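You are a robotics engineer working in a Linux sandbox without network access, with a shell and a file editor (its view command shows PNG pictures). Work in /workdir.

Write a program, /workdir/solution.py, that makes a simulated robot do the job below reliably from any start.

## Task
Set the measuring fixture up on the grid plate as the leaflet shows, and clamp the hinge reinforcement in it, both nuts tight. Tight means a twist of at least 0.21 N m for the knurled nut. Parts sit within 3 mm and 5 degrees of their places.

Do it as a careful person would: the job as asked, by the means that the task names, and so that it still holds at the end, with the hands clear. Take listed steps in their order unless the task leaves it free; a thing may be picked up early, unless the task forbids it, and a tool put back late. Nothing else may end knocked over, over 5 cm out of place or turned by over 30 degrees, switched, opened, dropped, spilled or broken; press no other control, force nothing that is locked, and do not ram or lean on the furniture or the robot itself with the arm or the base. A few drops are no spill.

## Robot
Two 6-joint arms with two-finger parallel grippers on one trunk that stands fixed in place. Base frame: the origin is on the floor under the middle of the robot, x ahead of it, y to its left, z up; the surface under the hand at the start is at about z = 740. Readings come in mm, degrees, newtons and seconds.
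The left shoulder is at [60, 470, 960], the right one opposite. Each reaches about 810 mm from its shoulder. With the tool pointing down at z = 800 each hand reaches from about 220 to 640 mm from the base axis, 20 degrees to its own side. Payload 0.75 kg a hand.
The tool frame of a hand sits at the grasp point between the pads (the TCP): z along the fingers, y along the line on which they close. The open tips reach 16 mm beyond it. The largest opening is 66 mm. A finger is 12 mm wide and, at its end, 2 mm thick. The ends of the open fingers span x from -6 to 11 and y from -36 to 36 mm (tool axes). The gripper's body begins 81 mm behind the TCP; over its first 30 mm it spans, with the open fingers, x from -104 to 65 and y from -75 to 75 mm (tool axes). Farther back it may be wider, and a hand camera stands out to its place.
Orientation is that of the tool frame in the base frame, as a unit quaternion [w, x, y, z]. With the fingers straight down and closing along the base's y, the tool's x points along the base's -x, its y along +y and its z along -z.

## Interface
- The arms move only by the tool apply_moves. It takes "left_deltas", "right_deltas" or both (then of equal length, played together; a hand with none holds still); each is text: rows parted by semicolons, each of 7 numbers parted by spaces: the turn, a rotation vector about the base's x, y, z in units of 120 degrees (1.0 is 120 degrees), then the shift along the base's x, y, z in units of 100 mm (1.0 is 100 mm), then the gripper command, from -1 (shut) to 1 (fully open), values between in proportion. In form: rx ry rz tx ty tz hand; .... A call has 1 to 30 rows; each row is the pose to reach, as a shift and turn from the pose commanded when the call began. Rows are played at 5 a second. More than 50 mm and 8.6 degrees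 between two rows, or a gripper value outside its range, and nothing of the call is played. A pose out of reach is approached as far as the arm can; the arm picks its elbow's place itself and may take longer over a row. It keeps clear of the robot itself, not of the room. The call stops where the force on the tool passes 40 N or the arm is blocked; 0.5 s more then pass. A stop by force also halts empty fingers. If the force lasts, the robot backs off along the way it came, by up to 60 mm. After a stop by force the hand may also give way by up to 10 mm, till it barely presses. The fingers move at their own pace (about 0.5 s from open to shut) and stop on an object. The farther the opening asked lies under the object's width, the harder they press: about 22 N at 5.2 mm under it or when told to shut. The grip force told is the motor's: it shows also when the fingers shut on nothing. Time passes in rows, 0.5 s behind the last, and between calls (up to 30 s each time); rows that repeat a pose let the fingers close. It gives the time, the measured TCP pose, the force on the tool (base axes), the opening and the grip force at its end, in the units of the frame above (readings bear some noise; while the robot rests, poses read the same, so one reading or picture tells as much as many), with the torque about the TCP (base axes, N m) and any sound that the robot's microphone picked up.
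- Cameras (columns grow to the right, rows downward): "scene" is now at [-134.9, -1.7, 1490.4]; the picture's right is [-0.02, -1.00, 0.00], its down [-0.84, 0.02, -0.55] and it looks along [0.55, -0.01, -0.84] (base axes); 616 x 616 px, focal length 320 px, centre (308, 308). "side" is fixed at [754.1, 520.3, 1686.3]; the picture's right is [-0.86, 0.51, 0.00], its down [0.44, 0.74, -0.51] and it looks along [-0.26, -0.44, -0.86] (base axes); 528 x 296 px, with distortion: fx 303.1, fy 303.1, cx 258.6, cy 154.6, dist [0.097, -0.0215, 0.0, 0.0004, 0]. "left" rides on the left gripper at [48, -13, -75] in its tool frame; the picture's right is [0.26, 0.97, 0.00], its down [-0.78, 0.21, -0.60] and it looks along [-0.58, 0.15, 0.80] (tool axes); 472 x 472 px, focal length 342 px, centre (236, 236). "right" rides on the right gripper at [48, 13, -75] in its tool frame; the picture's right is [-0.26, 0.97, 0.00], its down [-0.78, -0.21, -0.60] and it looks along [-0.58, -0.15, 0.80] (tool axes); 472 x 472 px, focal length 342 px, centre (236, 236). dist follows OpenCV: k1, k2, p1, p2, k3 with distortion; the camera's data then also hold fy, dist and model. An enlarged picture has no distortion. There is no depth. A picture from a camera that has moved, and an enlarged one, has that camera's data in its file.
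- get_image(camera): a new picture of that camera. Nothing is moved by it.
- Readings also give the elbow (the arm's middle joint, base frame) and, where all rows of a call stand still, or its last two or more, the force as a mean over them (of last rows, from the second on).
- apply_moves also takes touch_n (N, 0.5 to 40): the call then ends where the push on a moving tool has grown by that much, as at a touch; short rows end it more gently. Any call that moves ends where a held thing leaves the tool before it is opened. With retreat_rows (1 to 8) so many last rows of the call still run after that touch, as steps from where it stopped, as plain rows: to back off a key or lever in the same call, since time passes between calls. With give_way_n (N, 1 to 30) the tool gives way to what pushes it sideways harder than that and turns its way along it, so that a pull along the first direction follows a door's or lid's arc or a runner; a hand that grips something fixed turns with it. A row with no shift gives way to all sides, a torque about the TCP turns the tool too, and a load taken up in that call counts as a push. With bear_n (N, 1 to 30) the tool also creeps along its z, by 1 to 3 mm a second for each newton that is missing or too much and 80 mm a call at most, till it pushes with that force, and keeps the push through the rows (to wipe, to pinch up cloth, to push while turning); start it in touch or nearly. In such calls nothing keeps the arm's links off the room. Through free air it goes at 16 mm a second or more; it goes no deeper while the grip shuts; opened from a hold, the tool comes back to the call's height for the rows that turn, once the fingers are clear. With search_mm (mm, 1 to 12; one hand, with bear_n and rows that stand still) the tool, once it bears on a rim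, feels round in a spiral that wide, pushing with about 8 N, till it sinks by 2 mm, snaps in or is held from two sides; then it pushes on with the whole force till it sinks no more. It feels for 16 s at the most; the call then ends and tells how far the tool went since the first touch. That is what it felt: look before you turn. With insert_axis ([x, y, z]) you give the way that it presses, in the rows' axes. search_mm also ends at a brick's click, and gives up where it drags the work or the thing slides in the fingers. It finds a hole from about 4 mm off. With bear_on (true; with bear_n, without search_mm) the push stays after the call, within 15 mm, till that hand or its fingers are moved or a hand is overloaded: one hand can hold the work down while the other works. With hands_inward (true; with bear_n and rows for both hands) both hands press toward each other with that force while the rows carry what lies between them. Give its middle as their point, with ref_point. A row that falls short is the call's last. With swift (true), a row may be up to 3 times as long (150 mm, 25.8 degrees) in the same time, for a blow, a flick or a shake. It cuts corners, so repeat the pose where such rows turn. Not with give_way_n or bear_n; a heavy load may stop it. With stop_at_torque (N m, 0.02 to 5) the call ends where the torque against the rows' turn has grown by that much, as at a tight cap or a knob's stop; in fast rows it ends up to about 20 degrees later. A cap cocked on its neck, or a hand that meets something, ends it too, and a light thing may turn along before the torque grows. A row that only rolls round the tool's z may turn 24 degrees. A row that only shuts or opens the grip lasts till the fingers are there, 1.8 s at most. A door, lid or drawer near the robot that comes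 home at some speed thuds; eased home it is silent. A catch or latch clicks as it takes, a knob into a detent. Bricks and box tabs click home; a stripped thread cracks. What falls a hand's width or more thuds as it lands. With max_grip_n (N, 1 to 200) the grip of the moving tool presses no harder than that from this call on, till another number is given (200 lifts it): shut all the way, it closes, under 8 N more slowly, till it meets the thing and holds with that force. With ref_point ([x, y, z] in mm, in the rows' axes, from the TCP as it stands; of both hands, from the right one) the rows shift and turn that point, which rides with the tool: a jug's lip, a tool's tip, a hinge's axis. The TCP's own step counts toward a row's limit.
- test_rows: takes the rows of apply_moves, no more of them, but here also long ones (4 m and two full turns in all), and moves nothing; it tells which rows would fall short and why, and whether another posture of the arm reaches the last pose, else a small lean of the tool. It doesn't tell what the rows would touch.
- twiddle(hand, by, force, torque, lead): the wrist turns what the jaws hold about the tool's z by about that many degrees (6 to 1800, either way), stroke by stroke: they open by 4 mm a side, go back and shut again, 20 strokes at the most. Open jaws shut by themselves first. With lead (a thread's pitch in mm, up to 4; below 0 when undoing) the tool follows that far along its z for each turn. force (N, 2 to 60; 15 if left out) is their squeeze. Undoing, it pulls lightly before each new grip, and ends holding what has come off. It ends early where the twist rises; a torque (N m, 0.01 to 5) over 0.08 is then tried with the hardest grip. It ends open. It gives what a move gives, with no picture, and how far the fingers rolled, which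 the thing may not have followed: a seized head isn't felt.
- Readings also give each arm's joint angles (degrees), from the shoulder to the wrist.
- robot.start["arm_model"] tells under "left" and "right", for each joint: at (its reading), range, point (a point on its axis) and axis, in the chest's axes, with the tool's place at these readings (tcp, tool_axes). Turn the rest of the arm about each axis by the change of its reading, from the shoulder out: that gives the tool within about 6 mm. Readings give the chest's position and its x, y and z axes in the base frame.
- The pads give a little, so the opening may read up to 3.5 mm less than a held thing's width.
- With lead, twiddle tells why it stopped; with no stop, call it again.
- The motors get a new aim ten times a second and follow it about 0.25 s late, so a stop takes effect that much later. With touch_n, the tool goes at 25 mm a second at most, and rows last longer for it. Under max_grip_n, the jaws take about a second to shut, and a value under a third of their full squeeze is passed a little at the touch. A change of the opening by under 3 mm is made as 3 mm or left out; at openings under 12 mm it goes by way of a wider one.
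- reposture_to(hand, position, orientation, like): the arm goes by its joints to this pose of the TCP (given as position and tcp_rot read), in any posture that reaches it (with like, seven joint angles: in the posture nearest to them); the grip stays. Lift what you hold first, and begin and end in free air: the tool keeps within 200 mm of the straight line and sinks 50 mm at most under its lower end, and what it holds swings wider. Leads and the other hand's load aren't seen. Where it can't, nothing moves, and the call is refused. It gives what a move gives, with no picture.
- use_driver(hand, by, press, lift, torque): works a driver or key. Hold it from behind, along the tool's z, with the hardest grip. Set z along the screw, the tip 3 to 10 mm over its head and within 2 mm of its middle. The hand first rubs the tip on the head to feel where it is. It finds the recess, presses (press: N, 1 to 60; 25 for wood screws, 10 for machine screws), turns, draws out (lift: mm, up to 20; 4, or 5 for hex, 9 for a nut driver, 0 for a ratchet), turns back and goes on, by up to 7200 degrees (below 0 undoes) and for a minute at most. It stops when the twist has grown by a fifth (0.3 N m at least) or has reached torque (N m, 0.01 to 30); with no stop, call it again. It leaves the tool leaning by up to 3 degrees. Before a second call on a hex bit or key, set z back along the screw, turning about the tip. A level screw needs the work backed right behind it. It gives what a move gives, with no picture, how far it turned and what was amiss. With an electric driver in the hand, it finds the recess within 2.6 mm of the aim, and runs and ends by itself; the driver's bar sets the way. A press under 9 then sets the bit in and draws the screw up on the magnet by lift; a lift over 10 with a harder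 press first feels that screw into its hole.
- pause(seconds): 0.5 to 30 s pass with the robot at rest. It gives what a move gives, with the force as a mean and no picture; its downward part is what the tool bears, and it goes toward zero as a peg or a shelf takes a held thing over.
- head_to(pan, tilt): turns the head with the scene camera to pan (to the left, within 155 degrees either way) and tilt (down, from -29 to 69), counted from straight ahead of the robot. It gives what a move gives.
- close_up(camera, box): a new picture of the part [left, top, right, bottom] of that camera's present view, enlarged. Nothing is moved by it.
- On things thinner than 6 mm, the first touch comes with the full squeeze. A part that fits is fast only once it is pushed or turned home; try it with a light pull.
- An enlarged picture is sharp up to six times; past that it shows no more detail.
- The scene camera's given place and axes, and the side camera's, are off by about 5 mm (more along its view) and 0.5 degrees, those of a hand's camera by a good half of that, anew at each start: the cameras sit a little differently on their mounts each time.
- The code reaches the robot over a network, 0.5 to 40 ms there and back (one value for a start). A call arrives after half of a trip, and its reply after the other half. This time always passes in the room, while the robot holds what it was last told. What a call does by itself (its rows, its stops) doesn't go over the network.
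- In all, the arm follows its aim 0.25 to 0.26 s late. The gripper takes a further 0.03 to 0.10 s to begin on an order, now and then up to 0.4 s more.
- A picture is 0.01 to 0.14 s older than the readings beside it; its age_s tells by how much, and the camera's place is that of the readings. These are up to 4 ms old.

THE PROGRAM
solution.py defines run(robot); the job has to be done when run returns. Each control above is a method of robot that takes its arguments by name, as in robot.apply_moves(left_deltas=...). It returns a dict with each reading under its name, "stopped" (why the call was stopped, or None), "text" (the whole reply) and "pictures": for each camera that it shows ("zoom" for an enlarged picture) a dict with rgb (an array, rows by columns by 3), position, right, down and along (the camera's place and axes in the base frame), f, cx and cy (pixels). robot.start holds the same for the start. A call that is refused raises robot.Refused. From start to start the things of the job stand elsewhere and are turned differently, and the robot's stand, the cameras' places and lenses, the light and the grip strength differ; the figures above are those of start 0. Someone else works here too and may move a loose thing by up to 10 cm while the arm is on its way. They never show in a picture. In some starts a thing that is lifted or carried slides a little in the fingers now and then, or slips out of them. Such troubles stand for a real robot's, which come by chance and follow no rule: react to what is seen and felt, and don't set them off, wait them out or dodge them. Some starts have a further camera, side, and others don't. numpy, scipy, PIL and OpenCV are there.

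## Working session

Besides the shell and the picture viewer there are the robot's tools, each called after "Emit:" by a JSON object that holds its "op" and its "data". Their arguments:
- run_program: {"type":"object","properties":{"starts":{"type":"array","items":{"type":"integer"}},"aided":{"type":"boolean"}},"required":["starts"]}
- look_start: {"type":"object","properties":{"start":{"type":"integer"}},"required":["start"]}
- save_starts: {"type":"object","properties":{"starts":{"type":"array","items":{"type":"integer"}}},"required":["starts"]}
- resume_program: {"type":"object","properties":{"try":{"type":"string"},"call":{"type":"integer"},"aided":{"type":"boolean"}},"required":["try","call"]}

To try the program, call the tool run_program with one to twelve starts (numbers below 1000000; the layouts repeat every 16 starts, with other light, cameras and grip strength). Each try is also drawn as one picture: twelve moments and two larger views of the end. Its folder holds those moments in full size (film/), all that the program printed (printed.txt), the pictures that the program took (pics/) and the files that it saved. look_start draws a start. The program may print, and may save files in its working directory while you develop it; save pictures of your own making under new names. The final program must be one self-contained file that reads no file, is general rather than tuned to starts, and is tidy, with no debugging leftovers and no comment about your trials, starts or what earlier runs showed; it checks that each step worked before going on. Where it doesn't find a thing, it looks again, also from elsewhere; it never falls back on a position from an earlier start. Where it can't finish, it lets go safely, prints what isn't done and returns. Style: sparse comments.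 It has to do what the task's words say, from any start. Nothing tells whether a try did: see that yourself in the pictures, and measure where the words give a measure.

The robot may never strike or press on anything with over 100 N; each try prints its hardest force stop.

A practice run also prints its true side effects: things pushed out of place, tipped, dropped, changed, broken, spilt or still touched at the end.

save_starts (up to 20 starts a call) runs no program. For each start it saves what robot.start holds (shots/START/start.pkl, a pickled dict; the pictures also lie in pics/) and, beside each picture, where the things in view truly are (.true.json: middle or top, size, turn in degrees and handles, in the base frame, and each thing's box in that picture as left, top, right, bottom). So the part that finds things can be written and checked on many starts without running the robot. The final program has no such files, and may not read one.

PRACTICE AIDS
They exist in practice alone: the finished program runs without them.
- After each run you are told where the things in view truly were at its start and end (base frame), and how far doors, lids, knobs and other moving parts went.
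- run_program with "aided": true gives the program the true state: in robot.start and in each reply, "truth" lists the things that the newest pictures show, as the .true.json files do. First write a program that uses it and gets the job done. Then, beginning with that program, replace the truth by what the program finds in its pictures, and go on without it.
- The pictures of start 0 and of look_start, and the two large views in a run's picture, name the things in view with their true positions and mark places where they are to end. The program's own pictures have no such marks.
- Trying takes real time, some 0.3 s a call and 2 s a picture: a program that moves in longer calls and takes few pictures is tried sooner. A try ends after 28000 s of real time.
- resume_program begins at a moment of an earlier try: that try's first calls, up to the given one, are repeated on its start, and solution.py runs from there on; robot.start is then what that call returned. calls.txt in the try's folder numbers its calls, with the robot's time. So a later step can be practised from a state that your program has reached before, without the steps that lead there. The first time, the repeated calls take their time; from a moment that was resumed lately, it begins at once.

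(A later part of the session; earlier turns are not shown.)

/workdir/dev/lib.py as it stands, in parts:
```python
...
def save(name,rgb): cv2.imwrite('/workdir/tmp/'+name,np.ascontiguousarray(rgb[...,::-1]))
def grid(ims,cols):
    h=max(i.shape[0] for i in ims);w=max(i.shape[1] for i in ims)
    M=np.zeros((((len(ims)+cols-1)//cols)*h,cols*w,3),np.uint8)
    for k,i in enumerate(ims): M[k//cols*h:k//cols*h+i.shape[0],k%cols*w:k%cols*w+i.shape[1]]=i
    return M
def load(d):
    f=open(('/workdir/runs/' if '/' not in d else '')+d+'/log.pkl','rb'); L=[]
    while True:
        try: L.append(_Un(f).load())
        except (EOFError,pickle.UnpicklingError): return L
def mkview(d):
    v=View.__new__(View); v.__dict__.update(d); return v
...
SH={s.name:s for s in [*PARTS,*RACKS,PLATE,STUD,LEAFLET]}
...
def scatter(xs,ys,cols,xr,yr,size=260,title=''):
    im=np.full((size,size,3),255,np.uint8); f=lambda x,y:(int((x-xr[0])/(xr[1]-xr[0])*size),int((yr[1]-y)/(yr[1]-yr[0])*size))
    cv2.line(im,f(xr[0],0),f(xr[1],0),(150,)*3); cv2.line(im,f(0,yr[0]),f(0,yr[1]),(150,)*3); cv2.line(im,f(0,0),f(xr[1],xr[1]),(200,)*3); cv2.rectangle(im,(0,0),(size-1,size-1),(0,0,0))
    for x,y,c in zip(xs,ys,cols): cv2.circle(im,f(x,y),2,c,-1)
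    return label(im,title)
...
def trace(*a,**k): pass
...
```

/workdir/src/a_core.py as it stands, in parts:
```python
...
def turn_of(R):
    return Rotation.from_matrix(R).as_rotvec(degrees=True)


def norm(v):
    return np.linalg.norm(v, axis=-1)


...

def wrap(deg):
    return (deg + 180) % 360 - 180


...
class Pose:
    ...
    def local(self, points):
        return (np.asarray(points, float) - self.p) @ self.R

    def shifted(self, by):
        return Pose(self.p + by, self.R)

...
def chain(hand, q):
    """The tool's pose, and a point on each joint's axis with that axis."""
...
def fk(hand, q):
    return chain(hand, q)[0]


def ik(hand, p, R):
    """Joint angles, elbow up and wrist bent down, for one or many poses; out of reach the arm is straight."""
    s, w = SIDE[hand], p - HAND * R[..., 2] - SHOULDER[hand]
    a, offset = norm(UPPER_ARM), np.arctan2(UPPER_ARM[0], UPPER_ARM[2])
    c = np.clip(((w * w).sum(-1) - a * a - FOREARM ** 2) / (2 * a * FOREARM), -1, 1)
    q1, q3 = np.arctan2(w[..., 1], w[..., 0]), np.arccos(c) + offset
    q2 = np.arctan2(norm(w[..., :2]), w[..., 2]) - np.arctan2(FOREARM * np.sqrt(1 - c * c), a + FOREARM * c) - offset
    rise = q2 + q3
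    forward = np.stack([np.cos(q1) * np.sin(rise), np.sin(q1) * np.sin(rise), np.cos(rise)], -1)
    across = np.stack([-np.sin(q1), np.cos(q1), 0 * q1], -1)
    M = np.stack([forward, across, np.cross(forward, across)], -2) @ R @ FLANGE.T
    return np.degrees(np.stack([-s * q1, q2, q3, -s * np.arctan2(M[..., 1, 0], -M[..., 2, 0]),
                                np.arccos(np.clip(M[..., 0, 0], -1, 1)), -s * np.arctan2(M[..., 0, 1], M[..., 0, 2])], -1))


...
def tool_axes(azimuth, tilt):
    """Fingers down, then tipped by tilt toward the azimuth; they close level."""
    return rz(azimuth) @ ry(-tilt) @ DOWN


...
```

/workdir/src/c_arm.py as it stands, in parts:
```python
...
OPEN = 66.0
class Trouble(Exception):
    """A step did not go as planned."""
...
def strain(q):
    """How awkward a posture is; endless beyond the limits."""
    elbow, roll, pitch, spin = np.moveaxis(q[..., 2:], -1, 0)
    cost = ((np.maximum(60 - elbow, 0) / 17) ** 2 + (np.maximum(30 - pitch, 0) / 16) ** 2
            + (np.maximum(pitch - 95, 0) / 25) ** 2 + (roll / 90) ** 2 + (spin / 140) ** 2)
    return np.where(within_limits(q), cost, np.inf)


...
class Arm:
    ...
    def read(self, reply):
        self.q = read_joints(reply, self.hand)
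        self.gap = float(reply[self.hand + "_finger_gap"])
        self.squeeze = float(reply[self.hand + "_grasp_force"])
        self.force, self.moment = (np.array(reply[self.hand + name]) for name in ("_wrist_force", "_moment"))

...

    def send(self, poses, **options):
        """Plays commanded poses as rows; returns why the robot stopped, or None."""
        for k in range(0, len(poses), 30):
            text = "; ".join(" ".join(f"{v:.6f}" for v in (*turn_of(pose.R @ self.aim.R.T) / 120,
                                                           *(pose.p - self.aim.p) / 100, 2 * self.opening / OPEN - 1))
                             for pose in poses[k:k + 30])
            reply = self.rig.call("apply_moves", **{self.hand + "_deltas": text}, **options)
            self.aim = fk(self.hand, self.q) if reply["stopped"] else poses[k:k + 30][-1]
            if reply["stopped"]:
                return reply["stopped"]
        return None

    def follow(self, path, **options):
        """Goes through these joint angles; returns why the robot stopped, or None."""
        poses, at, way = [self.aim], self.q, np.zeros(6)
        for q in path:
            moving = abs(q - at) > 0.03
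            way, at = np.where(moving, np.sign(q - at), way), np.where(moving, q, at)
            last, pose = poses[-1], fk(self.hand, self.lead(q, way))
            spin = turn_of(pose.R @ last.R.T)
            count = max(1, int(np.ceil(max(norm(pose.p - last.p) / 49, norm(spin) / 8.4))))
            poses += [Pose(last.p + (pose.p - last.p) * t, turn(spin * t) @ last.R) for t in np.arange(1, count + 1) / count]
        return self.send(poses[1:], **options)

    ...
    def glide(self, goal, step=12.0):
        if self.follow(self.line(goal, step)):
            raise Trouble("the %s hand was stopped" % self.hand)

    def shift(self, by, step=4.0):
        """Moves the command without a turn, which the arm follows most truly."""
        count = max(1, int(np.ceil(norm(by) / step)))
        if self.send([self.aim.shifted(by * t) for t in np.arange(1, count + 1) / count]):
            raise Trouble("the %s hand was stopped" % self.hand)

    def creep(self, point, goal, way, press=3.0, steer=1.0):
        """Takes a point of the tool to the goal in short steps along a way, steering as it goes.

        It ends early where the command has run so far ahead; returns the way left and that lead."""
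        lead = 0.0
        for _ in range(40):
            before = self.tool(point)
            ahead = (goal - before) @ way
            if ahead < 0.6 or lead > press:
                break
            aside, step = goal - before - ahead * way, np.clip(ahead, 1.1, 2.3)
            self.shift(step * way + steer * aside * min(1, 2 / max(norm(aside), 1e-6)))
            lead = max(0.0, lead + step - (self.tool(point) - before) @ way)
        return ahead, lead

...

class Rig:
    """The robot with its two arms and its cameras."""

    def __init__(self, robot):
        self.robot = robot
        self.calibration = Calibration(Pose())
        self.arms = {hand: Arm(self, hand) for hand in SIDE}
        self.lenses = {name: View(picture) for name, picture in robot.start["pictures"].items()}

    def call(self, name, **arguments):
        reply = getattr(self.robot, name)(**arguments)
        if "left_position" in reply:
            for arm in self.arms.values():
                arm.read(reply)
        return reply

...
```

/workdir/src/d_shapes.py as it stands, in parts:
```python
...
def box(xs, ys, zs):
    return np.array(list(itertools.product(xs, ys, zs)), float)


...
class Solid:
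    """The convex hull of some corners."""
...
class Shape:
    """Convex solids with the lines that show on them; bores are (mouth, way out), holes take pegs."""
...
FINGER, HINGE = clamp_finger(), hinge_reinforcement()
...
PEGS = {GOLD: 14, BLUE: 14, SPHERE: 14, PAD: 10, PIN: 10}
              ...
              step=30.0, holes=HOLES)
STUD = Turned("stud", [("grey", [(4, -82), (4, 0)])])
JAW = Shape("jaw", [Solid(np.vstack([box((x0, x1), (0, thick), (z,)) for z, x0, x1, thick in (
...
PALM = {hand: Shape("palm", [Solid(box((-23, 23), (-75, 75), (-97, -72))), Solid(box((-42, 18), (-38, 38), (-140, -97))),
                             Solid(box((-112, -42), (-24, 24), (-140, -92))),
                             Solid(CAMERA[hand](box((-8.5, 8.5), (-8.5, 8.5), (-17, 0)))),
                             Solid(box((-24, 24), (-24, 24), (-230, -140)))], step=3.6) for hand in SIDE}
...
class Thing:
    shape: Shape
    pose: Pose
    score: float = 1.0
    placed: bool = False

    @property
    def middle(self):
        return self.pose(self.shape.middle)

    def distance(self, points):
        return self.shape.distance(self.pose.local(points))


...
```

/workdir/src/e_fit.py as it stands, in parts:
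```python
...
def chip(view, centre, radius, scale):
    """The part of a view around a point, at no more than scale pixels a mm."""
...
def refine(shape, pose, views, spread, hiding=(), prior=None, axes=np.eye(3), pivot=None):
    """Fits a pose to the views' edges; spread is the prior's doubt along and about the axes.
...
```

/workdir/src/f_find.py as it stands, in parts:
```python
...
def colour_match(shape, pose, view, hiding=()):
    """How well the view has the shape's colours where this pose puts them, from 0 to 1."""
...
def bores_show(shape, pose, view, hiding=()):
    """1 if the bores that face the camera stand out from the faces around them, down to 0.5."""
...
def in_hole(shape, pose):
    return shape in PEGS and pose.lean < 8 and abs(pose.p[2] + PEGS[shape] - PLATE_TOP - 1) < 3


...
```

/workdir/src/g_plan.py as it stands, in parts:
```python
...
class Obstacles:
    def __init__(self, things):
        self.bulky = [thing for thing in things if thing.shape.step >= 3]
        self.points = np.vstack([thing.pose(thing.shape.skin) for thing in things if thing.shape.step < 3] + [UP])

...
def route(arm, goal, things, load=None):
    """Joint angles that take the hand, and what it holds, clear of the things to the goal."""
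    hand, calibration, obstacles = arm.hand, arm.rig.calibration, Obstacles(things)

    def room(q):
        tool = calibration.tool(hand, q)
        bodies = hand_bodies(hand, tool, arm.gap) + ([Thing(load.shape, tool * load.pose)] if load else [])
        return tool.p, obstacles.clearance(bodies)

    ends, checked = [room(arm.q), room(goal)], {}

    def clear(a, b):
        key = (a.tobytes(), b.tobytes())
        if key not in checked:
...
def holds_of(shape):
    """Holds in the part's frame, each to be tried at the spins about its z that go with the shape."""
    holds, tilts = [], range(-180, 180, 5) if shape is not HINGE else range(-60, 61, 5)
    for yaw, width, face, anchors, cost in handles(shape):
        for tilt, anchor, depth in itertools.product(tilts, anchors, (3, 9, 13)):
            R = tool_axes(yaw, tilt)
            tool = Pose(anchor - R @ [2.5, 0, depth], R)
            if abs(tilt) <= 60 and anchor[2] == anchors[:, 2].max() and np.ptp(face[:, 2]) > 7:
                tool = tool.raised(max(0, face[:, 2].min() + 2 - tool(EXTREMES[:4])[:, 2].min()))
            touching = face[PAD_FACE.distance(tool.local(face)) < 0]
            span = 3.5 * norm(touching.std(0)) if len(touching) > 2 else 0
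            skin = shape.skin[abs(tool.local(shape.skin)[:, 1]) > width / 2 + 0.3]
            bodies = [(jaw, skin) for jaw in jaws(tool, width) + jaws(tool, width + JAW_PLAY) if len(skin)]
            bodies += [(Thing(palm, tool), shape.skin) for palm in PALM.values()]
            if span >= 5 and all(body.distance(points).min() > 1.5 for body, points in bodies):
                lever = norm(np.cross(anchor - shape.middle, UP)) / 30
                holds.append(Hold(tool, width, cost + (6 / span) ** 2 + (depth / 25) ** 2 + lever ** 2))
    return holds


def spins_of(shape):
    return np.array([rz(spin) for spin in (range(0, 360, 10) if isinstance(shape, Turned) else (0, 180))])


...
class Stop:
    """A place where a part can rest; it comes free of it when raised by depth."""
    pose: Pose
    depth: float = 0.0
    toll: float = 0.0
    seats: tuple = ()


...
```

```bash
cd /workdir && cat src/e_fit.py src/f_find.py; sed -n '/^class Calibration/,$p' src/b_plate.py; sed -n 1,20p src/b_plate.py
```

```text
# ---------------------------------------------------------------- fitting shapes to pictures

def chip(view, centre, radius, scale):
    """The part of a view around a point, at no more than scale pixels a mm."""
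    has = view.f / max(view.pose.local(centre)[2], 20)
    middle = view.project(centre)
    low = np.clip(middle - 1.25 * radius * has, 0, view.size - 16).astype(int)
    high = np.clip(middle + 1.25 * radius * has, low + 16, view.size).astype(int)
    small = copy.copy(view)
    small.rgb = view.rgb[low[1]:high[1], low[0]:high[0]].astype(np.float32)
    factor = min(1.0, scale / has)
    if factor < 1:
        small.rgb = cv2.resize(small.rgb, None, fx=factor, fy=factor, interpolation=cv2.INTER_AREA)
    small.f, small.centre = view.f * factor, (view.centre - low + 0.5) * factor - 0.5
    small.size, small.scale = np.array(small.rgb.shape[1::-1]), has * factor
    smooth = cv2.GaussianBlur(small.rgb, (0, 0), 0.8)
    small.slopes = [cv2.Sobel(smooth, cv2.CV_32F, 1 - k, k, scale=0.125) for k in (0, 1)]
    gx, gy = small.slopes
    xx, yy, xy = (gx * gx).sum(2), (gy * gy).sum(2), (gx * gy).sum(2)
    small.noise = 2.2 * np.sqrt(np.percentile(xx + yy, 40)) + 0.3
    small.field = np.dstack([xx - yy, 2 * xy]) / (xx + yy + small.noise ** 2)[..., None]
    return small


def hidden(points, eye, things):
    out = np.zeros(len(points), bool)
    for thing in things:
        out |= thing.shape.blocks(thing.pose.local(points), thing.pose.local(eye), 0.0 if thing.placed else 0.7)
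    return out


def outline(shape, pose, view, hiding=()):
    """The edge points that show, their pixels and normals there, and the trust in each."""
    eye = pose.local(view.pose.p)
    points, tangents, trust = (np.concatenate(part) for part in zip(*shape.edges(eye)))
    facing = ~shape.blocks(points, eye)
    points, tangents = pose(points[facing]), tangents[facing] @ pose.R.T
    uv = view.project(points)
    shows = view.inside(uv, 3) & ~hidden(points, view.pose.p, hiding)
    run = unit(view.project(points + 0.1 * tangents) - uv)
    return points[shows], uv[shows], (run[:, ::-1] * [1, -1])[shows], trust[facing][shows]


def doubled(normals):
    return np.column_stack([normals[:, 0] ** 2 - normals[:, 1] ** 2, 2 * normals[:, 0] * normals[:, 1]])


def slide(shape, pose, view, reach, hiding=(), level=True):
    """Shifts a pose by up to reach mm to where its outline best meets the edges: (score, pose)."""
    _, uv, normals, trust = outline(shape, pose, view, hiding)
    if len(uv) < 20:
        return 0.0, pose
    r = int(reach * view.scale) + 1
    low = uv.min(0).astype(int) - 1
    width, height = uv.max(0).astype(int) - low + 3
    template = np.zeros((height, width, 2), np.float32)
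    np.add.at(template, tuple((np.round(uv).astype(int) - low).T[::-1]), doubled(normals) * trust[:, None] / trust.sum())
    field = np.pad(view.field, ((r, r), (r, r), (0, 0)))[low[1]:low[1] + height + 2 * r, low[0]:low[0] + width + 2 * r]
    _, score, _, shift = cv2.minMaxLoc(cv2.matchTemplate(np.ascontiguousarray(field), template, cv2.TM_CCORR))
    middle = pose(shape.middle)
    pixel = view.project(middle) + shift - r
    to = view.on_level(pixel, middle[2]) if level else view.pose.p + view.rays(pixel) * view.pose.local(middle)[2]
    return score, pose.shifted(to - middle)


def nearest_edges(view, uv, normals, reach):
    """How far along each normal the nearest good edge lies (pixels), and how good it is."""
    steps = np.arange(-reach - 1, reach + 1.01, 0.5)
    places = uv[:, None] + normals[:, None] * steps[:, None]
    gx, gy = (sample(slope, places) for slope in view.slopes)
    across = norm(gx * normals[:, None, :1] + gy * normals[:, None, 1:])
    clear = across ** 2 / ((gx ** 2 + gy ** 2).sum(2) + view.noise ** 2)
    peak = (across[:, 1:-1] >= across[:, :-2]) & (across[:, 1:-1] >= across[:, 2:])
    merit = peak * (clear ** 3 * across ** 0.3 * np.exp(-(steps / reach) ** 2))[:, 1:-1]
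    rows, k = np.arange(len(uv)), merit.argmax(1) + 1
    a, b, c = (across[rows, k + d] for d in (-1, 0, 1))
    offsets = steps[k] + 0.25 * np.clip((c - a) / np.maximum(2 * b - a - c, 1e-6), -1, 1)
    return offsets, np.clip(2.5 * clear[rows, k] - 1, 0, 1) * (merit.max(1) > 0)


def refine(shape, pose, views, spread, hiding=(), prior=None, axes=np.eye(3), pivot=None):
    """Fits a pose to the views' edges; spread is the prior's doubt along and about the axes.

    Returns the pose, the share of the outline that meets an edge, and the fit's covariance."""
    prior, spread = prior or pose, np.array(spread, float)
    pivot = shape.middle if pivot is None else pivot
    for reach in (2.0, 1.4, 1.0, 0.7, 0.5, 0.5):
        x = np.r_[(pose(pivot) - prior(pivot)) @ axes, turn_of(pose.R @ prior.R.T) @ axes]
        H, g, met = np.diag(spread ** -2), -x / spread ** 2, []
        for view in views:
            points, uv, normals, trust = outline(shape, pose, view, hiding)
            if len(uv) < 12:
                continue
            offsets, good = nearest_edges(view, uv, normals, max(1.5, round(reach * view.scale)))
            local = view.pose.local(points)
            push = np.column_stack([normals, -(normals * local[:, :2]).sum(1) / local[:, 2]])
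            push = (push * view.f / local[:, 2:]) @ view.pose.R.T
            J = np.hstack([push @ axes, np.radians(np.cross(points - pose(pivot), push)) @ axes])
            doubt = 0.35 + 0.05 * view.scale
            soft = max(doubt, 0.5 * (reach - 0.4) * view.scale)
            weights = trust * good / (2 * doubt * (1 + (offsets / soft) ** 2)) ** 2
            H, g = H + J.T @ (weights[:, None] * J), g + J.T @ (weights * offsets)
            met.append([trust @ (good * np.exp(-(offsets / (2.2 * doubt)) ** 2)), trust.sum()])
        if not met:
            return pose, 0.0, np.diag(spread ** 2)
        step = np.linalg.solve(H, g)
        pose = pose.turned(turn(axes @ step[3:]), pose(pivot)).shifted(axes @ step[:3])
    return pose, np.divide(*np.sum(met, axis=0)), np.linalg.inv(H)


# ---------------------------------------------------------------- finding things

# Log colour against the plate's grey (red over green, blue over green, brightness), and its scatter.
TONES = {"gold": ((0.2, -0.85, -0.75), (0.08, 0.2, 0.4)), "brass": ((0.2, -0.87, -0.75), (0.08, 0.2, 0.45)),
         "red": ((0.88, -0.2, -0.95), (0.22, 0.1, 0.42)), "blue": ((-0.43, 0.37, -0.85), (0.13, 0.16, 0.4)),
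         "orange": ((0.62, -0.9, -0.58), (0.15, 0.3, 0.33)), "black": ((-0.07, -0.14, -1.62), (0.09, 0.11, 0.35)),
         "white": ((0, -0.09, 0), (0.035, 0.06, 0.26)), "grey": ((-0.04, -0.06, -0.28), (0.06, 0.08, 0.25)),
         "dark": ((0, -0.04, -0.7), (0.04, 0.06, 0.22))}
TELLING = {GOLD: ["gold"], BLUE: ["blue"], PAD: ["red"], PIN: ["grey"], BLACK_SPACER: ["black"], WHITE_SPACER: ["white"],
           HINGE: ["dark", "grey"], FINGER: ["orange"], NUT: ["brass"], SPHERE: ["black", "white"]}


def tones(rgb):
    logs = np.log(np.asarray(rgb, np.float32) + 6)
    return np.stack([logs[..., 0] - logs[..., 1], logs[..., 2] - logs[..., 1], logs.mean(-1)], -1)


def plate_tone(view, plate):
    uv = view.project(plate(GRID[:3, 1:].reshape(-1, 3) + [25, 25, 0]))
    return np.median(tones(sample(view.rgb, uv[None]))[0][view.inside(uv)], axis=0)


def table_tone(view, plate):
    """The table's colour against the plate's."""
    uv = view.project(plate(box(np.arange(-130, 140, 20), (-195, -185, -175, 175, 185, 195), (-20,))))
    return np.median(tones(sample(view.rgb, uv[None]))[0][view.inside(uv)], axis=0) - plate_tone(view, plate)


def likeness(tone, colour):
    mean, scatter = TONES[colour]
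    return 1 / (1 + (norm((tone - mean) / scatter) / 2.4) ** 8)


def colour_match(shape, pose, view, hiding=()):
    """How well the view has the shape's colours where this pose puts them, from 0 to 1."""
    points = pose(shape.patches)
    uv = view.project(points)
    shows = (~shape.blocks(shape.skin, pose.local(view.pose.p)) & view.inside(uv)
             & ~hidden(points, view.pose.p, hiding))
    tone = tones(sample(view.rgb, uv[None]))[0] - view.grey
    picks = [(colour, shows & (shape.colours == colour)) for colour in TELLING.get(shape, shape.colours[:1])]
    return min([np.percentile(likeness(tone[pick], colour), 40) for colour, pick in picks if pick.sum() > 3] or [0])


def bores_show(shape, pose, view, hiding=()):
    """1 if the bores that face the camera stand out from the faces around them, down to 0.5."""
    marks = [1.0]
    for mouth, out in shape.bores:
        if unit(pose.local(view.pose.p) - mouth) @ out > 0.3 and not hidden(pose([mouth + out]), view.pose.p, hiding)[0]:
            inner, outer = (tones(sample(view.rgb, view.project(pose(circle(r, mouth)))[None]))[0] for r in (2.5, 7.5))
            marks.append(np.clip(np.percentile(norm(inner - np.median(outer, axis=0)), 70) / 0.4, 0, 1))
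    return 0.5 + 0.5 * min(marks)


def resting(shape, R, xy, level):
    """The pose with these axes in which the shape rests on a level, its middle over xy."""
    return Pose([*(np.asarray(xy)[:2] - (R @ shape.middle)[:2]), level - (shape.corners @ R[2]).min()], R)


def lying(shape):
    return ry(85.6 if shape is SPHERE else 90)


def stances(shape):
    """The ways in which a part can rest on a flat top."""
    if shape is HINGE:
        return [rz(yaw) for yaw in range(0, 360, 6)]
    if shape is FINGER:
        return [rz(yaw) @ R for yaw in range(0, 360, 10) for R in (np.eye(3), rx(90))]
    ends = [np.eye(3)] + [rx(180)] * (shape in (GOLD, BLUE, PAD, NUT))
    return ends + [rz(yaw) @ lying(shape) for yaw in range(0, 180 if shape in REVERSIBLE else 360, 12)]


def level_under(point, things):
    """The height of the plate, rack or table under a point."""
    bases = [thing for thing in things if len(thing.shape.holes) and thing.distance(np.r_[point[:2], TABLE + 16]) < 0]
    return max([TABLE] + [thing.pose.p[2] + thing.shape.height for thing in bases])


def paint(mask, view, thing, grow, value):
    for solid in thing.shape.solids:
        points = thing.pose(solid.corners)
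        if view.pose.local(points)[:, 2].min() > 5:
            hull = cv2.convexHull(view.project(points).round().astype(np.int32))
            cv2.fillConvexPoly(mask, hull, value)
            cv2.polylines(mask, [hull], True, value, max(1, int(2 * grow)))


def seeds(view, shapes, known):
    """Pixels at which something of a shape's colour stands out that no known thing accounts for."""
    scale = view.f / max(norm(view.on_level(view.size / 2, TABLE) - view.pose.p), 100)
    factor = min(1.0, 0.7 / scale)
    small = copy.copy(view)
    small.rgb = cv2.resize(view.rgb, None, fx=factor, fy=factor, interpolation=cv2.INTER_AREA)
    small.f, small.centre, scale = view.f * factor, (view.centre + 0.5) * factor - 0.5, scale * factor
    tone = cv2.GaussianBlur(tones(small.rgb), (0, 0), 0.7)
    floor = small.on_level(np.dstack(np.meshgrid(np.arange(tone.shape[1]), np.arange(tone.shape[0]))), TABLE)
    free = ((floor[..., 0] > 205) & (floor[..., 0] < 930) & (abs(floor[..., 1]) < 740)).astype(np.uint8)
    tops = np.zeros_like(free)
    for thing in known:
        paint(free, small, thing, 2.5 * scale, 0)
    for thing in known:
        if len(thing.shape.holes):
            corners = thing.shape.solids[0].corners
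            rim = thing.pose(corners[corners[:, 2] == thing.shape.height] * [0.96, 0.97, 1])
            cv2.fillConvexPoly(tops, cv2.convexHull(small.project(rim).round().astype(np.int32)), 1)
            for hole in thing.pose(thing.shape.holes):
                cv2.fillConvexPoly(tops, small.project(circle(7, hole)).round().astype(np.int32), 0)
    for thing in known:
        if not len(thing.shape.holes):
            paint(tops, small, thing, 2.5 * scale, 0)
    ground = tones(cv2.medianBlur(small.rgb, int(45 * scale) | 1))
    unlike = norm((tone - view.grey - view.table) / [0.04, 0.05, 0.5])
    bare = cv2.erode((unlike < 1).astype(np.uint8), np.ones((7, 7)))
    table = np.zeros_like(free)
    if bare.any():
        cv2.fillConvexPoly(table, cv2.convexHull(cv2.findNonZero(bare)), 1)
    odd = np.clip(unlike - 1, 0, 1) * free * table + np.clip(norm((tone - ground) / [0.06, 0.08, 0.07]) - 1, 0, 1) * tops
    for shape in shapes:
        blobs = cv2.GaussianBlur((odd * likeness(tone - view.grey, TELLING[shape][0])).astype(np.float32), (0, 0), 6 * scale)
        peaks = (blobs == cv2.dilate(blobs, np.ones((int(24 * scale) | 1,) * 2))) & (blobs > 0.2)
        for row, col in np.argwhere(peaks):
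            yield shape, (np.array([col, row]) + 0.5) / factor - 0.5, blobs[row, col]


def judge(shape, pose, view, known, spread=(5, 5, 0.3, 0.2, 0.2, 5)):
    """Sharpens a pose in a view, and rates it by edges and colour."""
    if isinstance(shape, Turned) and 45 < pose.lean < 135:
        spread = (*spread[:5], 8)
    part = chip(view, pose(shape.middle), shape.size + 6, 2.5 if shape.size > 60 else 5)
    near = [thing for thing in known if norm(thing.middle - pose(shape.middle)) < thing.shape.size + shape.size + 150]
    pose, score, _ = refine(shape, pose, [part], spread, near)
    return Thing(shape, pose, score * colour_match(shape, pose, part, near) * bores_show(shape, pose, part, near))


def explain(shape, pixel, view, known):
    """The best pose of a shape that shows at about this pixel."""
    key = shape.skin[shape.colours == TELLING[shape][0]].mean(0)
    centre = view.on_level(pixel, PLATE_TOP)
    near = [thing for thing in known if thing.distance(centre) < shape.size + 70]
    part, found = chip(view, centre, 1.3 * shape.size + 25, 1.0 if shape is HINGE else 1.6), []
    for level, R in itertools.product({TABLE, level_under(view.on_level(pixel, PLATE_TOP + 12), near)}, stances(shape)):
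        pose = resting(shape, R, centre, level)
        pose = pose.shifted(view.on_level(pixel, pose(key)[2]) - pose(key))
        score, pose = slide(shape, pose, part, 10 + 0.15 * shape.size, near)
        if abs(level_under(pose(shape.middle), near) - level) < 1:
            found.append((score, pose))
    for hole in np.vstack([thing.pose(thing.shape.holes) for thing in known]) if shape in PEGS else ():
        pose = Pose(hole - UP * PEGS[shape])
        if norm(view.on_level(pixel, pose(key)[2]) - pose(key)) < 20:
            score, pose = slide(shape, pose, part, 2, near)
            found.append((score + 0.1, pose))
    found = [(score * bores_show(shape, pose, part) * (1 if pose.lean < 5 else 0.85), pose) for score, pose in found]
    best = [(score, pose) for score, pose in sorted(found, key=lambda item: -item[0])[:12]
            if in_hole(shape, pose) or not any(overlaps(Thing(shape, pose), other, 5) for other in near)][:4]
    if shape is HINGE:
        best = [max((slide(shape, pose.nudged([0, 0, 0, 0, 0, yaw]), part, 5, near) for yaw in range(-4, 5)),
                    key=lambda item: item[0]) for _, pose in best[:2]]
    rated = [judge(shape, pose, view, known) for score, pose in best if score > 0.7 * best[0][0] > 0.12]
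    return max(rated, key=lambda thing: thing.score - 0.08 * (thing.pose.lean > 5), default=Thing(shape, Pose(), 0.0))


def in_hole(shape, pose):
    return shape in PEGS and pose.lean < 8 and abs(pose.p[2] + PEGS[shape] - PLATE_TOP - 1) < 3


def overlaps(a, b, depth=2.5):
    return (norm(a.middle - b.middle) < a.shape.size + b.shape.size
            and min(a.distance(b.pose(b.shape.skin)).min(), b.distance(a.pose(a.shape.skin)).min()) < -depth)


def discover(views, wanted, known, least=0.33):
    """Finds the wanted shapes (a list with repeats) among the known things."""
    wanted, found, rated = list(wanted), [], []
    starts = [(*seed, view) for view in views for seed in seeds(view, set(wanted), known)]
    for shape, pixel, _, view in sorted(starts, key=lambda start: (-start[0].size, -start[2])):
        point, sure = view.on_level(pixel, TABLE), [thing for thing, _ in rated if thing.score > 0.55]
        margins = {v: min(*v.project(point), *(v.size - v.project(point))) / v.f for v in views}
        if (margins[view] > 0.5 * max(margins.values()) and not hidden(point[None], view.pose.p, sure)[0]
                and sum(thing.shape is shape and thing.score > 0.62 for thing in sure) < wanted.count(shape)):
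            rated.append((explain(shape, pixel, view, known), view))
    while rated:
        thing, view = rated.pop(int(np.argmax([thing.score * thing.shape.size ** 0.1 for thing, _ in rated])))
        if thing.score < least or thing.shape not in wanted or any(overlaps(thing, other) for other in found):
            continue
        thing.score = min(thing.score, judge(thing.shape, thing.pose, view, known + found).score + 0.1)
        if thing.score >= least and share_shown(thing, view, known + found) > 0.3:
            found.append(thing)
            wanted.remove(thing.shape)
    return found


def share_shown(thing, view, hiding):
    """The share of a thing's outline that lies in the view and that nothing hides."""
    whole = thing.shape.edges(thing.pose.local(view.pose.p))
    points = np.vstack([part[0] for part in whole])
    points = thing.pose(points[~thing.shape.blocks(points, thing.pose.local(view.pose.p))])
    return np.mean(view.inside(view.project(points), 3) & ~hidden(points, view.pose.p, hiding))


def locate(shape, near, view, reach, yaws):
    """Finds a big thing that stands within reach of a pose."""
    part = chip(view, near(shape.middle), shape.size + reach, 1.0)
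    tried = [slide(shape, near * Pose(R=rz(yaw)), part, reach) for yaw in yaws]
    pose = max(tried, key=lambda item: item[0])[1]
    pose, score, _ = refine(shape, pose, [part], (10, 10, 0.3, 0.1, 0.1, 3))
    return Thing(shape, pose, score)
class Calibration:
    """Where the arms and their cameras truly are, fitted together with the plate's place.

    For each arm: 6 joint zeros, 4 flexes, the camera's mount (6) and the arm's foot (5)."""

    PRIOR = np.r_[0.8, 0.4, 0.4, 2.5, 1.5, 2.0, 0.03, 0.08, 0.25, 0.25,
                  [1.7] * 3, [0.3] * 3, [2.0] * 3, 0.25, 0.25]

    def __init__(self, plate):
        self.plate = plate
        self.values = {h: np.zeros(21) for h in SIDE}
        self.sightings = []

    def errors(self, hand, q):
        v = self.values[hand]
        return v[:6] + np.r_[0, v[6:10], 0] * gravity_torques(hand, q)

    def foot(self, hand):
        v = self.values[hand]
        return Pose(v[16:19]).turned(turn([*v[19:], 0]), SHOULDER[hand])

    def mount(self, hand):
        return CAMERA[hand].nudged(self.values[hand][10:16])

    def tool(self, hand, q):
        return self.foot(hand) * fk(hand, q + self.errors(hand, q))

    def joints(self, hand, pose):
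        """The readings at which the tool truly stands at this pose."""
        pose = self.foot(hand).inv() * pose
        q = ik(hand, pose.p, pose.R)
        return q - self.errors(hand, q - self.values[hand][:6])

    def add(self, hand, q, view, holes):
        self.sightings.append((hand, q, self.plate.inv() * view.pose,
                               pose_information(view, self.plate(HOLES[holes]))))

    def linearised(self, hand, q, seen, weight):
        """A sighting's miss, and how the arm's values and the plate's place change it."""
        seen, camera = self.plate * seen, self.tool(hand, q) * self.mount(hand)
        _, points, axes = chain(hand, q + self.errors(hand, q))

        def shifts(directions):
            return np.hstack([directions @ seen.R, 0 * directions])

        def turns(directions, about):
            return np.hstack([np.radians(np.cross(directions, camera.p - about)) @ seen.R, directions @ seen.R])

        eye, joints, miss = np.eye(3), turns(axes, points), seen.inv() * camera
        J = np.vstack([joints, (joints * gravity_torques(hand, q)[:, None])[1:5], shifts(camera.R.T),
                       turns(camera.R.T, camera.p), shifts(eye), turns(eye[:2], SHOULDER[hand]),
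                       -shifts(eye[:2]), -turns(eye[2:], self.plate.p)])
        return weight @ np.r_[miss.p, turn_of(miss.R)], weight @ J.T

    def solve(self, plate_free=True):
        """Gauss-Newton with soft rejection of odd sightings; returns each sighting's miss."""
        prior = np.r_[self.PRIOR, self.PRIOR, np.array([30, 30, 3]) if plate_free else np.full(3, 1e-5)]
        for _ in range(5):
            x = np.r_[self.values["left"], self.values["right"], 0, 0, 0]
            H, g, sizes = np.diag(prior ** -2), x / prior ** 2, []
            for sighting in self.sightings:
                own = np.r_[np.arange(21) + (0 if sighting[0] == "left" else 21), 42, 43, 44]
                miss, J = self.linearised(*sighting)
                sizes.append(norm(miss))
                trust = min(1.0, 4 / max(sizes[-1], 1e-6))
                H[np.ix_(own, own)] += trust * J.T @ J
                g[own] += trust * J.T @ miss
            step = np.linalg.solve(H, g)
            x -= step
            self.values = {"left": x[:21], "right": x[21:42]}
            self.plate = Pose(self.plate.p + [x[42], x[43], 0], rz(x[44]) @ self.plate.R)
            if abs(step / prior).max() < 0.02:
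                break
        return np.array(sizes)


# ---------------------------------------------------------------- the plate as a calibration target

PLATE_TOP = 760.0
# In the plate's frame x points away from the robot; GRID[row, column], from the near left hole.
GRID = np.array([[[50.0 * i - 75, 125 - 50.0 * j, 0] for j in range(6)] for i in range(4)])
HOLES = GRID.reshape(-1, 3)
RINGS = {"gold": GRID[1:3, 1], "blue": GRID[1:3, 4], "white": GRID[0, [0, 5]]}


def dark_spots(view, largest):
    grey = cv2.GaussianBlur(view.rgb.max(2).astype(np.float32), (0, 0), 0.7)
    ground = cv2.morphologyEx(grey, cv2.MORPH_CLOSE, np.ones((largest, largest), np.uint8))
    _, _, stats, centres = cv2.connectedComponentsWithStats((grey < 0.7 * ground).astype(np.uint8))
    w, h, area = stats[:, 2], stats[:, 3], stats[:, 4]
    keep = (area > 6) & (area > 0.55 * w * h) & (np.maximum(w, h) <= largest)
    return centres[keep]
```

```bash
cd /workdir && cat dev/x10.py dev/x11.py dev/tr.sh dev/p1.py dev/views.py; cat > dev/k1.py <<'E'
from lib import *
L=[l for l in load('021_start12') if l[0]=='probe']
rows=[]
for _,q,t in L:
    bad='body' in t
    tool,pts,ax=chain('left',np.array(q))
    rows.append((bad,'every row' in t,pts[2],pts[4],tool.p,q))
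print(len(rows),sum(r[0] for r in rows),sum(r[1] for r in rows))
import collections
print(collections.Counter([t[:150] for _,q,t in L if 'body' not in t and 'every row' not in t]).most_common(3))
print([t for _,q,t in L if 'body' in t][0][:500])
ims=[]
for k,name in ((3,'wrist'),(4,'tcp'),(2,'elbow')):
    P=np.array([r[k] for r in rows]); c=[(255,0,0) if r[0] else (0,160,0) if r[1] else (0,0,255) for r in rows]
    ims.append(scatter(P[:,0],P[:,1],c,(-50,550),(-200,400),330,name+' xy'))
    ims.append(scatter(P[:,0],P[:,2],c,(-50,550),(700,1300),330,name+' xz'))
save('a.png',grid([ims[i] for i in (0,2,4,1,3,5)],3))
E
cd dev && python3 k1.py
```

```text
def run(robot):
    robot=Recorder(robot); rig=Rig(robot); arm=rig.arms['left']; rng=np.random.default_rng(0)
    rig.arms['right'].anchor(PARK['right']); q0=ik('left',np.array([400,300,900.]),tool_axes(-20,10)); arm.anchor(q0); n=0; shown=0
    while n<260:
        p=np.array([rng.uniform(230,520),rng.uniform(-130,650),rng.uniform(760,880)]); R=tool_axes(rng.uniform(-180,180),rng.uniform(0,62)); q=ik('left',p,R)
        if not within_limits(q) or strain(q)>3: continue
        if n%3 and chain('left',q)[1][4][0]>260: continue
        n+=1; poses=[fk('left',q0+(q-q0)*t) for t in np.linspace(0,1,9)[1:]]
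        text='; '.join(' '.join('%.5f'%v for v in (*turn_of(a.R@arm.aim.R.T)/120,*(a.p-arm.aim.p)/100,1)) for a in poses)
        try: r=robot.test_rows(left_deltas=text)
        except robot.Refused as e: print(e); continue
        robot.note('probe',q,r['text'])
        if n==1 or ('short' in r['text'] and shown<2): shown+=n>1; print(list(r),r['text'][:500])
def run(robot):
    ims=[]
    def pic():
        ims.append(robot.get_image(camera='left')['pictures']['left']['rgb'][::-1,::-1][120:420,90:390].copy())
        ims.append(cv2.resize(robot.close_up(camera='scene',box=[300,265,410,375])['pictures']['zoom']['rgb'],(300,300)))
    f=open('/workdir/runs/017_start7/log.pkl','rb')
    class U(_pk.Unpickler):
        def persistent_load(s,i): return None
    while True:
        l=U(f).load()
        if l[0]=='apply_moves' and l[3]==390: break
    pic(); r=robot.apply_moves(**l[1]); print(r['left_position'],l[2]['left_position'],l[1]); pic(); robot.pause(seconds=1); pic(); robot.pause(seconds=20); pic()
    cv2.imwrite('/workdir/tmp/a.png',np.vstack([np.hstack(ims[::2]),np.hstack(ims[1::2])])[...,::-1])
#!/bin/bash
# tr.sh run from to [grep]
grep -v ' ck ' /workdir/runs/$1/trace.txt | awk -v a=${2:-0} -v b=${3:-99999} '$1>=a && $1<=b' | grep -E "${4:-.}" | sed 's/ [0-9]*s / /; s/; the commanded.*//; s/stopped in row//; s/-\?0\.0[0-9]/0/g; s/\(\.[0-9]\)[0-9]\([] ]\|$\)/\1\2/g' | cut -c1-140
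from lib import *
import time
exec(open('why.py').read())
t=time.time(); print({s.name[:8]:len(holds_of(s)) for s in PARTS},time.time()-t)
G=[(GOLD,(25,75,-14),14),(GOLD,(-25,75,-14),14),(BLUE,(25,-75,-14),14),(BLUE,(-25,-75,-14),14),(PAD,(25,75,20),10),(PAD,(25,-75,40),10),(PIN,(-25,75,20),10),(PIN,(-25,-75,40),10),
(BLACK_SPACER,(75,75,0),62),(WHITE_SPACER,(75,-75,0),82),(HINGE,(0,0,40),14),(FINGER,(75,75,42),20),(FINGER,(75,-75,62),20),(NUT,(75,75,52),10),(NUT,(75,-75,72),10),(SPHERE,(-75,125,-14),14),(SPHERE,(-75,-125,-14),14)]
for L in (map(int,sys.argv[1:]) if sys.argv[1:] else LAY):
    rig,things=layout(L); plate=rig.calibration.plate; t0=time.time(); out=[]
    if L==14: [t for t in things if t.shape is PAD and t.pose.p[1]<0][0].pose=Pose([393,-169,760],rx(180)); [t for t in things if t.shape is PIN and t.pose.p[2]>745][0].pose.p[1]-=50
    for sh,at,depth in G:
        goal=Stop(plate*Pose(at),depth); goal.seats=tuple(t for t in things if t.placed and t.distance(goal.pose.p)<3 or (sh in(FINGER,NUT) and t.shape in (HINGE,FINGER) and t.placed))
        c=sorted([t for t in things if t.shape is sh and not t.placed],key=lambda t:-t.pose.p[1]*np.sign(at[1]))
        for part in c:
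            t1=time.time(); cost,legs=plan(rig,part,things,Stop(part.pose,PEGS[sh] if in_hole(sh,part.pose) else 0),[goal])
            if legs: break
        if not legs and sys.argv[1:]: why(rig,part,things,Stop(part.pose)); why(rig,part,things,goal)
        out.append('%s:%s%s'%(sh.name.split()[-1 if sh in(PAD,PIN,NUT,SPHERE,FINGER) else 0][:4],'%.0f'%cost+''.join('%s%d'%(l.hand[0].upper(),tilt_of(l.place)) for l in legs) if legs else 'FAIL','(%.0fs)'%(time.time()-t1) if time.time()-t1>3 else ''))
        part.pose=goal.pose; part.placed=True
    print(L,'y%d %.0fs'%(plate.p[1],time.time()-t0),*out)
"""views.py run:n,n,... ... : traced views with overlays -> tmp/a.png"""
from lib import *
ims=[]; size=int(os.environ.get('S',300))
for a in sys.argv[1:]:
    run,ns=a.split(':'); V=[l for l in load(run) if l[0]=='view']
    for n in ns.split(','):
        for l in V:
            if l[1].split()[0]==n:
                d=dict(l[2]); d['rgb']=cv2.imdecode(d.pop('jpg'),1); v=mkview(d)
                ims.append(label(overlay(v,[Thing(SH[s],p) for s,p in l[3]],size,flip=v.pose.R[2,1]>0),run[:3]+'_'+run[9:]+' '+' '.join(l[1].split()[::2][:2])))
save('a.png',grid(ims,min(len(ims),int(os.environ.get('C',4)))))
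260 31 227
[('left hand would fall short: row 8 (row 8: joint 6 at its end (1 is at the shoulder); short by 4.0 mm and 25.0 degrees; another posture of the arm reac', 1), ('left hand would fall short: row 8 (row 8: joint 6 at its end (1 is at the shoulder); short by 4.0 mm and 24.0 degrees; another posture of the arm reac', 1)]
left hand would fall short: row 8 (row 8: the arm would meet the robot's body; short by 19.0 mm and 6.0 degrees; no clear posture reaches the last pose from here; it does with the tool turned by [-6.0, 29.0, 6.0] degrees about the base axes)
```

View /workdir/tmp/a.png

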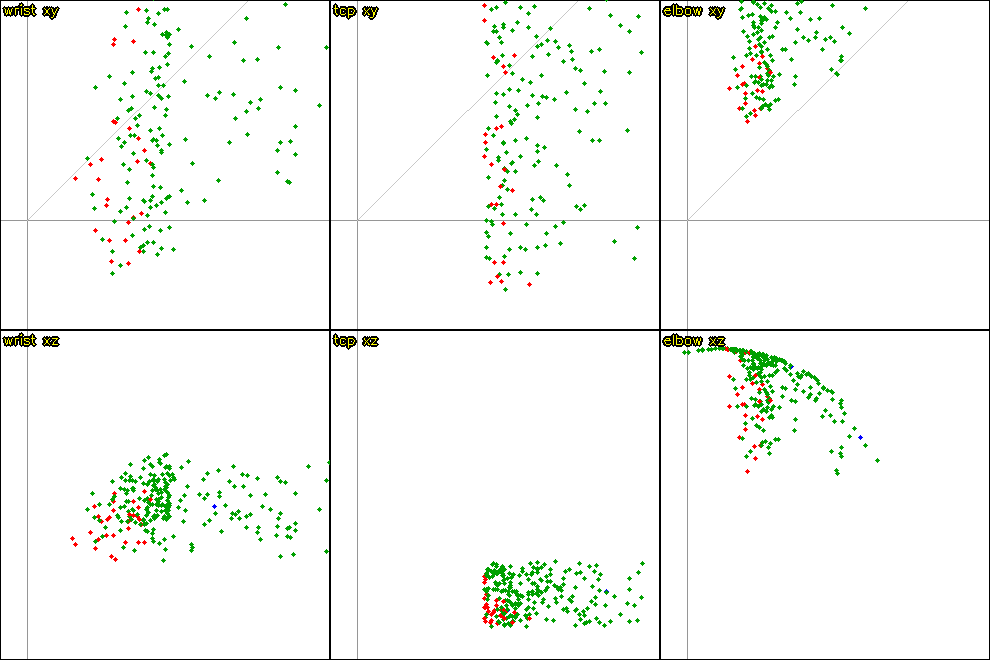

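View /workdir/start0/pics/000_side.png

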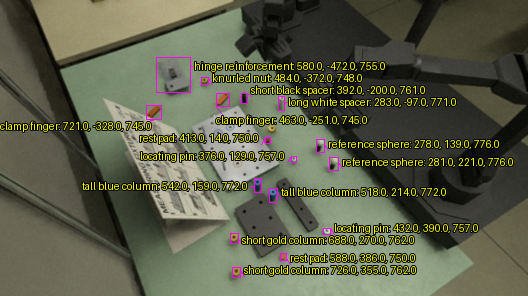

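```bash
cd /workdir/dev && cat > k2.py <<'E'
from lib import *
L=[l for l in load('021_start12') if l[0]=='probe']
bad=np.array(['body' in t for _,q,t in L]); T=[fk('left',np.array(q)) for _,q,t in L]
P=np.array([t(PALM['left'].skin) for t in T])
best=[]
for X in range(100,260,8):
    for Z in range(700,1000,8):
        d=np.hypot(np.maximum(P[...,0]-X,0),np.maximum(P[...,2]-Z,0)).min(1)
        for r in (0.1,10,20,30,45,60):
            best.append((((d<r)!=bad).sum(),X,Z,r))
best.sort(); print(best[:8])
_,X,Z,r=best[0]; d=np.hypot(np.maximum(P[...,0]-X,0),np.maximum(P[...,2]-Z,0)); k=d.argmin(1); d=d.min(1)
for i in np.argsort(d):
    if (d[i]<r)!=bad[i]: print(bad[i],round(d[i]),P[i,k[i]].round(),T[i].local(P[i,k[i]]).round(),np.round(L[i][1]), L[i][2].split('short by')[-1][:10] if bad[i] else '')
q=np.array([66,27,113,-59,43,-58.]); p=fk('left',q)(PALM['left'].skin); d=np.hypot(np.maximum(p[:,0]-X,0),np.maximum(p[:,2]-Z,0)); print(d.min(),p[d.argmin()])
E
python3 k2.py
```

```text
[(np.int64(10), 148, 820, 30), (np.int64(10), 164, 836, 10), (np.int64(11), 100, 836, 60), (np.int64(11), 116, 836, 45), (np.int64(11), 124, 796, 60), (np.int64(11), 124, 852, 30), (np.int64(11), 132, 812, 45), (np.int64(11), 132, 844, 30)]
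False 17 [165. 705. 819.] [ 14. -75. -72.] [ -58.   33.  118.   18.   73. -168.] 
False 19 [167. 638. 812.] [ 62. -25. -83.] [ -68.   16.  149.   81.   42. -158.] 
False 27 [175.  69. 824.] [ 23.  75. -97.] [ 73.  52.  76. -31.  86. 145.] 
True 32 [ 166. -103.  846.] [  24.  -24. -159.] [ 80.  63.  57. -67.  54. 105.]  9.0 mm an
True 35 [161. 470. 852.] [ 62. -25. -83.] [ -32.   -3.  169.   75.   55. -163.]  7.0 mm an
True 39 [147. 385. 859.] [ 23.  75. -72.] [ 48.   1. 153. -32.  31. 122.]  14.0 mm a
True 42 [152. 123. 862.] [ 23.  75. -72.] [ 66.  27. 108.  -9.  55. 148.]  9.0 mm an
True 50 [181. 340. 857.] [ 67.  -9. -83.] [ 57.  -1. 156. -48.  56. 153.]  17.0 mm a
True 57 [147. 461. 877.] [ 23.  75. -72.] [ 17. -10. 159. -26.  31. 106.]  13.0 mm a
True 59 [179. 341. 870.] [ 65.  -8. -80.] [ 55.  -7. 157. -47.  53. 144.]  10.0 mm a
31.965839966587932 [169.35 131.03 843.79]
```

```bash
cd /workdir && python3 - <<'E'
import re
def sub(f,a,b,c=1):
    s=open(f).read(); assert a in s,(f,a); open(f,'w').write(s.replace(a,b,c))
def cut(f,a,b,new):
    s=open(f).read(); i=s.index(a); j=s.index(b,i); open(f,'w').write(s[:i]+new+s[j:])
f='src/c_arm.py'
sub(f,'(np.maximum(60 - elbow, 0) / 17)','(np.maximum(68 - elbow, 0) / 14)')
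cut(f,'    def send(self','    def follow(','''    def send(self, poses, openings=None):
        """Plays commanded poses as rows; returns why the robot stopped, or None."""
        rows = list(zip(poses, openings or [self.opening] * len(poses)))
        for batch in (rows[k:k + 30] for k in range(0, len(rows), 30)):
            text = "; ".join(" ".join(f"{v:.6f}" for v in (*turn_of(pose.R @ self.aim.R.T) / 120,
                                                           *(pose.p - self.aim.p) / 100, 2 * opening / OPEN - 1))
                             for pose, opening in batch)
            reply = self.rig.call("apply_moves", **{self.hand + "_deltas": text})
            self.aim = fk(self.hand, self.q) if reply["stopped"] else batch[-1][0]
            if reply["stopped"]:
                return reply["stopped"]
            if "out of reach" in reply["text"]:
                trace("STOP out of reach", self.q)  # dev
                self.anchor()
                return "out of reach"
        return None

''')
sub(f,'def follow(self, path, **options):','def follow(self, path):')
sub(f,'return self.send(poses[1:], **options)','return self.send(poses[1:])')
cut(f,'    def creep(','class Rig','''    def settle(self, goal, point, way, within=0.7):
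        """Comes to the goal along a way, and anew until a point of the tool lies true across that way."""
        bias = np.zeros(3)
        for attempt in range(6):
            self.glide(goal.shifted(bias - 9 * way), 8)
            self.glide(goal.shifted(bias), 3)
            miss = across(goal(point) - self.tool(point), way)
            trace("settle", miss)  # dev
            if norm(miss) < within + 0.12 * attempt:
                break
            bias += 0.6 * miss

    def advance(self, point, goal, way, press=3.0):
        """Takes a point of the tool along a way as far as the goal, unless the command runs press mm ahead.

        Returns the way left and that lead."""
        lead = 0.0
        for _ in range(12):
            ahead = (goal - self.tool(point)) @ way
            if ahead < 0.6 or lead > press:
                break
            step = np.clip(ahead, 1.1, 4.5)
            self.shift(step * way, 2.3)
            lead = max(0.0, lead + step - ahead + (goal - self.tool(point)) @ way)
        return (goal - self.tool(point)) @ way, lead

    def grip(self, *openings):
        """Takes the jaws through these openings."""
        openings = [min(opening, OPEN) for opening in openings + openings[-1:]]
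        self.opening = openings[-1]
        self.send([self.aim] * len(openings), openings)


''')
sub(f,'''        reply = getattr(self.robot, name)(**arguments)
''','''        try:
            reply = getattr(self.robot, name)(**arguments)
        except self.robot.Refused as refusal:
            raise Trouble("the robot refused: %s" % refusal) from refusal
''')
sub('src/a_core.py','def wrap(deg)','''def across(v, way):
    return v - (v @ way) * way


def wrap(deg)''')
sub('src/a_core.py','''    across = np.stack([-np.sin(q1), np.cos(q1), 0 * q1], -1)
    M = np.stack([forward, across, np.cross(forward, across)], -2)''','''    aside = np.stack([-np.sin(q1), np.cos(q1), 0 * q1], -1)
    M = np.stack([forward, aside, np.cross(forward, aside)], -2)''')
f='src/d_shapes.py'
sub(f,'STUD = Turned','BODY = Shape("robot", [Solid(box((0, 192), (-620, 620), (700, 882)))], step=100.0)\nSTUD = Turned')
sub(f,'''    placed: bool = False
''','''    placed: bool = False
    depth: float = 0.0
''')
f='src/g_plan.py'
sub(f,'self.bulky = [thing for thing in things if thing.shape.step >= 3]','self.bulky = [thing for thing in things if thing.shape.step >= 3] + [Thing(BODY, Pose())]')
sub(f,'''    hand, calibration, obstacles = arm.hand, arm.rig.calibration, Obstacles(things)
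''','''    hand, calibration, obstacles = arm.hand, arm.rig.calibration, Obstacles(things)
    if goal is None:
        raise Trouble("the %s hand cannot reach" % hand)
''')
sub(f,'''        for tilt, anchor, depth in itertools.product(tilts, anchors, (3, 9, 13)):
            R = tool_axes(yaw, tilt)''','''        flips = (0,) if isinstance(shape, Turned) else (0, 180)
        for flip, tilt, anchor, depth in itertools.product(flips, tilts, anchors, (3, 9, 13)):
            R = tool_axes(yaw + flip, tilt)''')
sub(f,'tilts = [], range(-180, 180, 5) if shape is not HINGE else range(-60, 61, 5)','tilts = [], range(-180, 180, 5) if isinstance(shape, Turned) else range(-60, 61, 5)')
sub(f,'else (0, 180))])','else (0,))])')
sub(f,'face[:, 2].min() + 2 - tool','face[:, 2].min() + (0 if shape in PEGS else 2) - tool')
sub(f,'''    """A place where a part can rest; it comes free of it when raised by depth."""''','''    """A place where a part is taken or let go; it comes free of it when raised by depth."""''')
f='src/f_find.py'
sub(f,'''    return Thing(shape, pose, score * colour_match(shape, pose, part, near) * bores_show(shape, pose, part, near))''',
'''    score *= colour_match(shape, pose, part, near) * bores_show(shape, pose, part, near)
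    return Thing(shape, pose, score, depth=PEGS[shape] if in_hole(shape, pose) else 0)''')
E
cd dev && cat > v8.py <<'E'
from lib import *
def traced(run,n):
    for l in load(run):
        if l[0]=='view' and l[1].split()[0]==str(n):
            d=dict(l[2]); d['rgb']=cv2.imdecode(d.pop('jpg'),1); return mkview(d),[Thing(SH[s],p) for s,p in l[3]]
if __name__=='__main__':
  for run in ('017_start12','017_start13','017_start7','017_start0'):
    for l in load(run):
        if l[0]=='view' and 'hover' in l[1] and float(l[1].split()[-1])<.5:
            v,(t,)=traced(run,l[1].split()[0]); part=chip(v,t.middle,t.shape.size+6,5); p,s,_=refine(t.shape,t.pose,[part],(5,5,1,.5,.5,5))
            print(run[9:],l[1].split()[0],t.shape.name,'lean%d edge %.2f col %.2f bore %.2f'%(t.pose.lean,s,colour_match(t.shape,p,part),bores_show(t.shape,p,part)))
E
python3 v8.py
```

```text
12 113 gold column lean89 edge 0.74 col 0.99 bore 1.00
12 122 gold column lean89 edge 0.75 col 1.00 bore 1.00
12 131 gold column lean89 edge 0.75 col 1.00 bore 1.00
12 140 gold column lean89 edge 0.73 col 0.99 bore 1.00
13 258 rest pad lean0 edge 0.13 col 0.00 bore 1.00
13 445 hinge reinforcement lean0 edge 0.53 col 0.35 bore 1.00
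13 461 hinge reinforcement lean0 edge 0.60 col 0.36 bore 1.00
13 494 hinge reinforcement lean0 edge 0.62 col 0.56 bore 1.00
13 526 hinge reinforcement lean0 edge 0.59 col 0.53 bore 1.00
7 391 locating pin lean0 edge 0.08 col 0.99 bore 1.00
7 405 locating pin lean89 edge 0.26 col 1.00 bore 1.00
7 421 locating pin lean89 edge 0.41 col 0.99 bore 1.00
7 437 locating pin lean90 edge 0.17 col 0.93 bore 1.00
7 453 locating pin lean90 edge 0.40 col 0.99 bore 1.00
7 469 locating pin lean90 edge 0.40 col 1.00 bore 1.00
```

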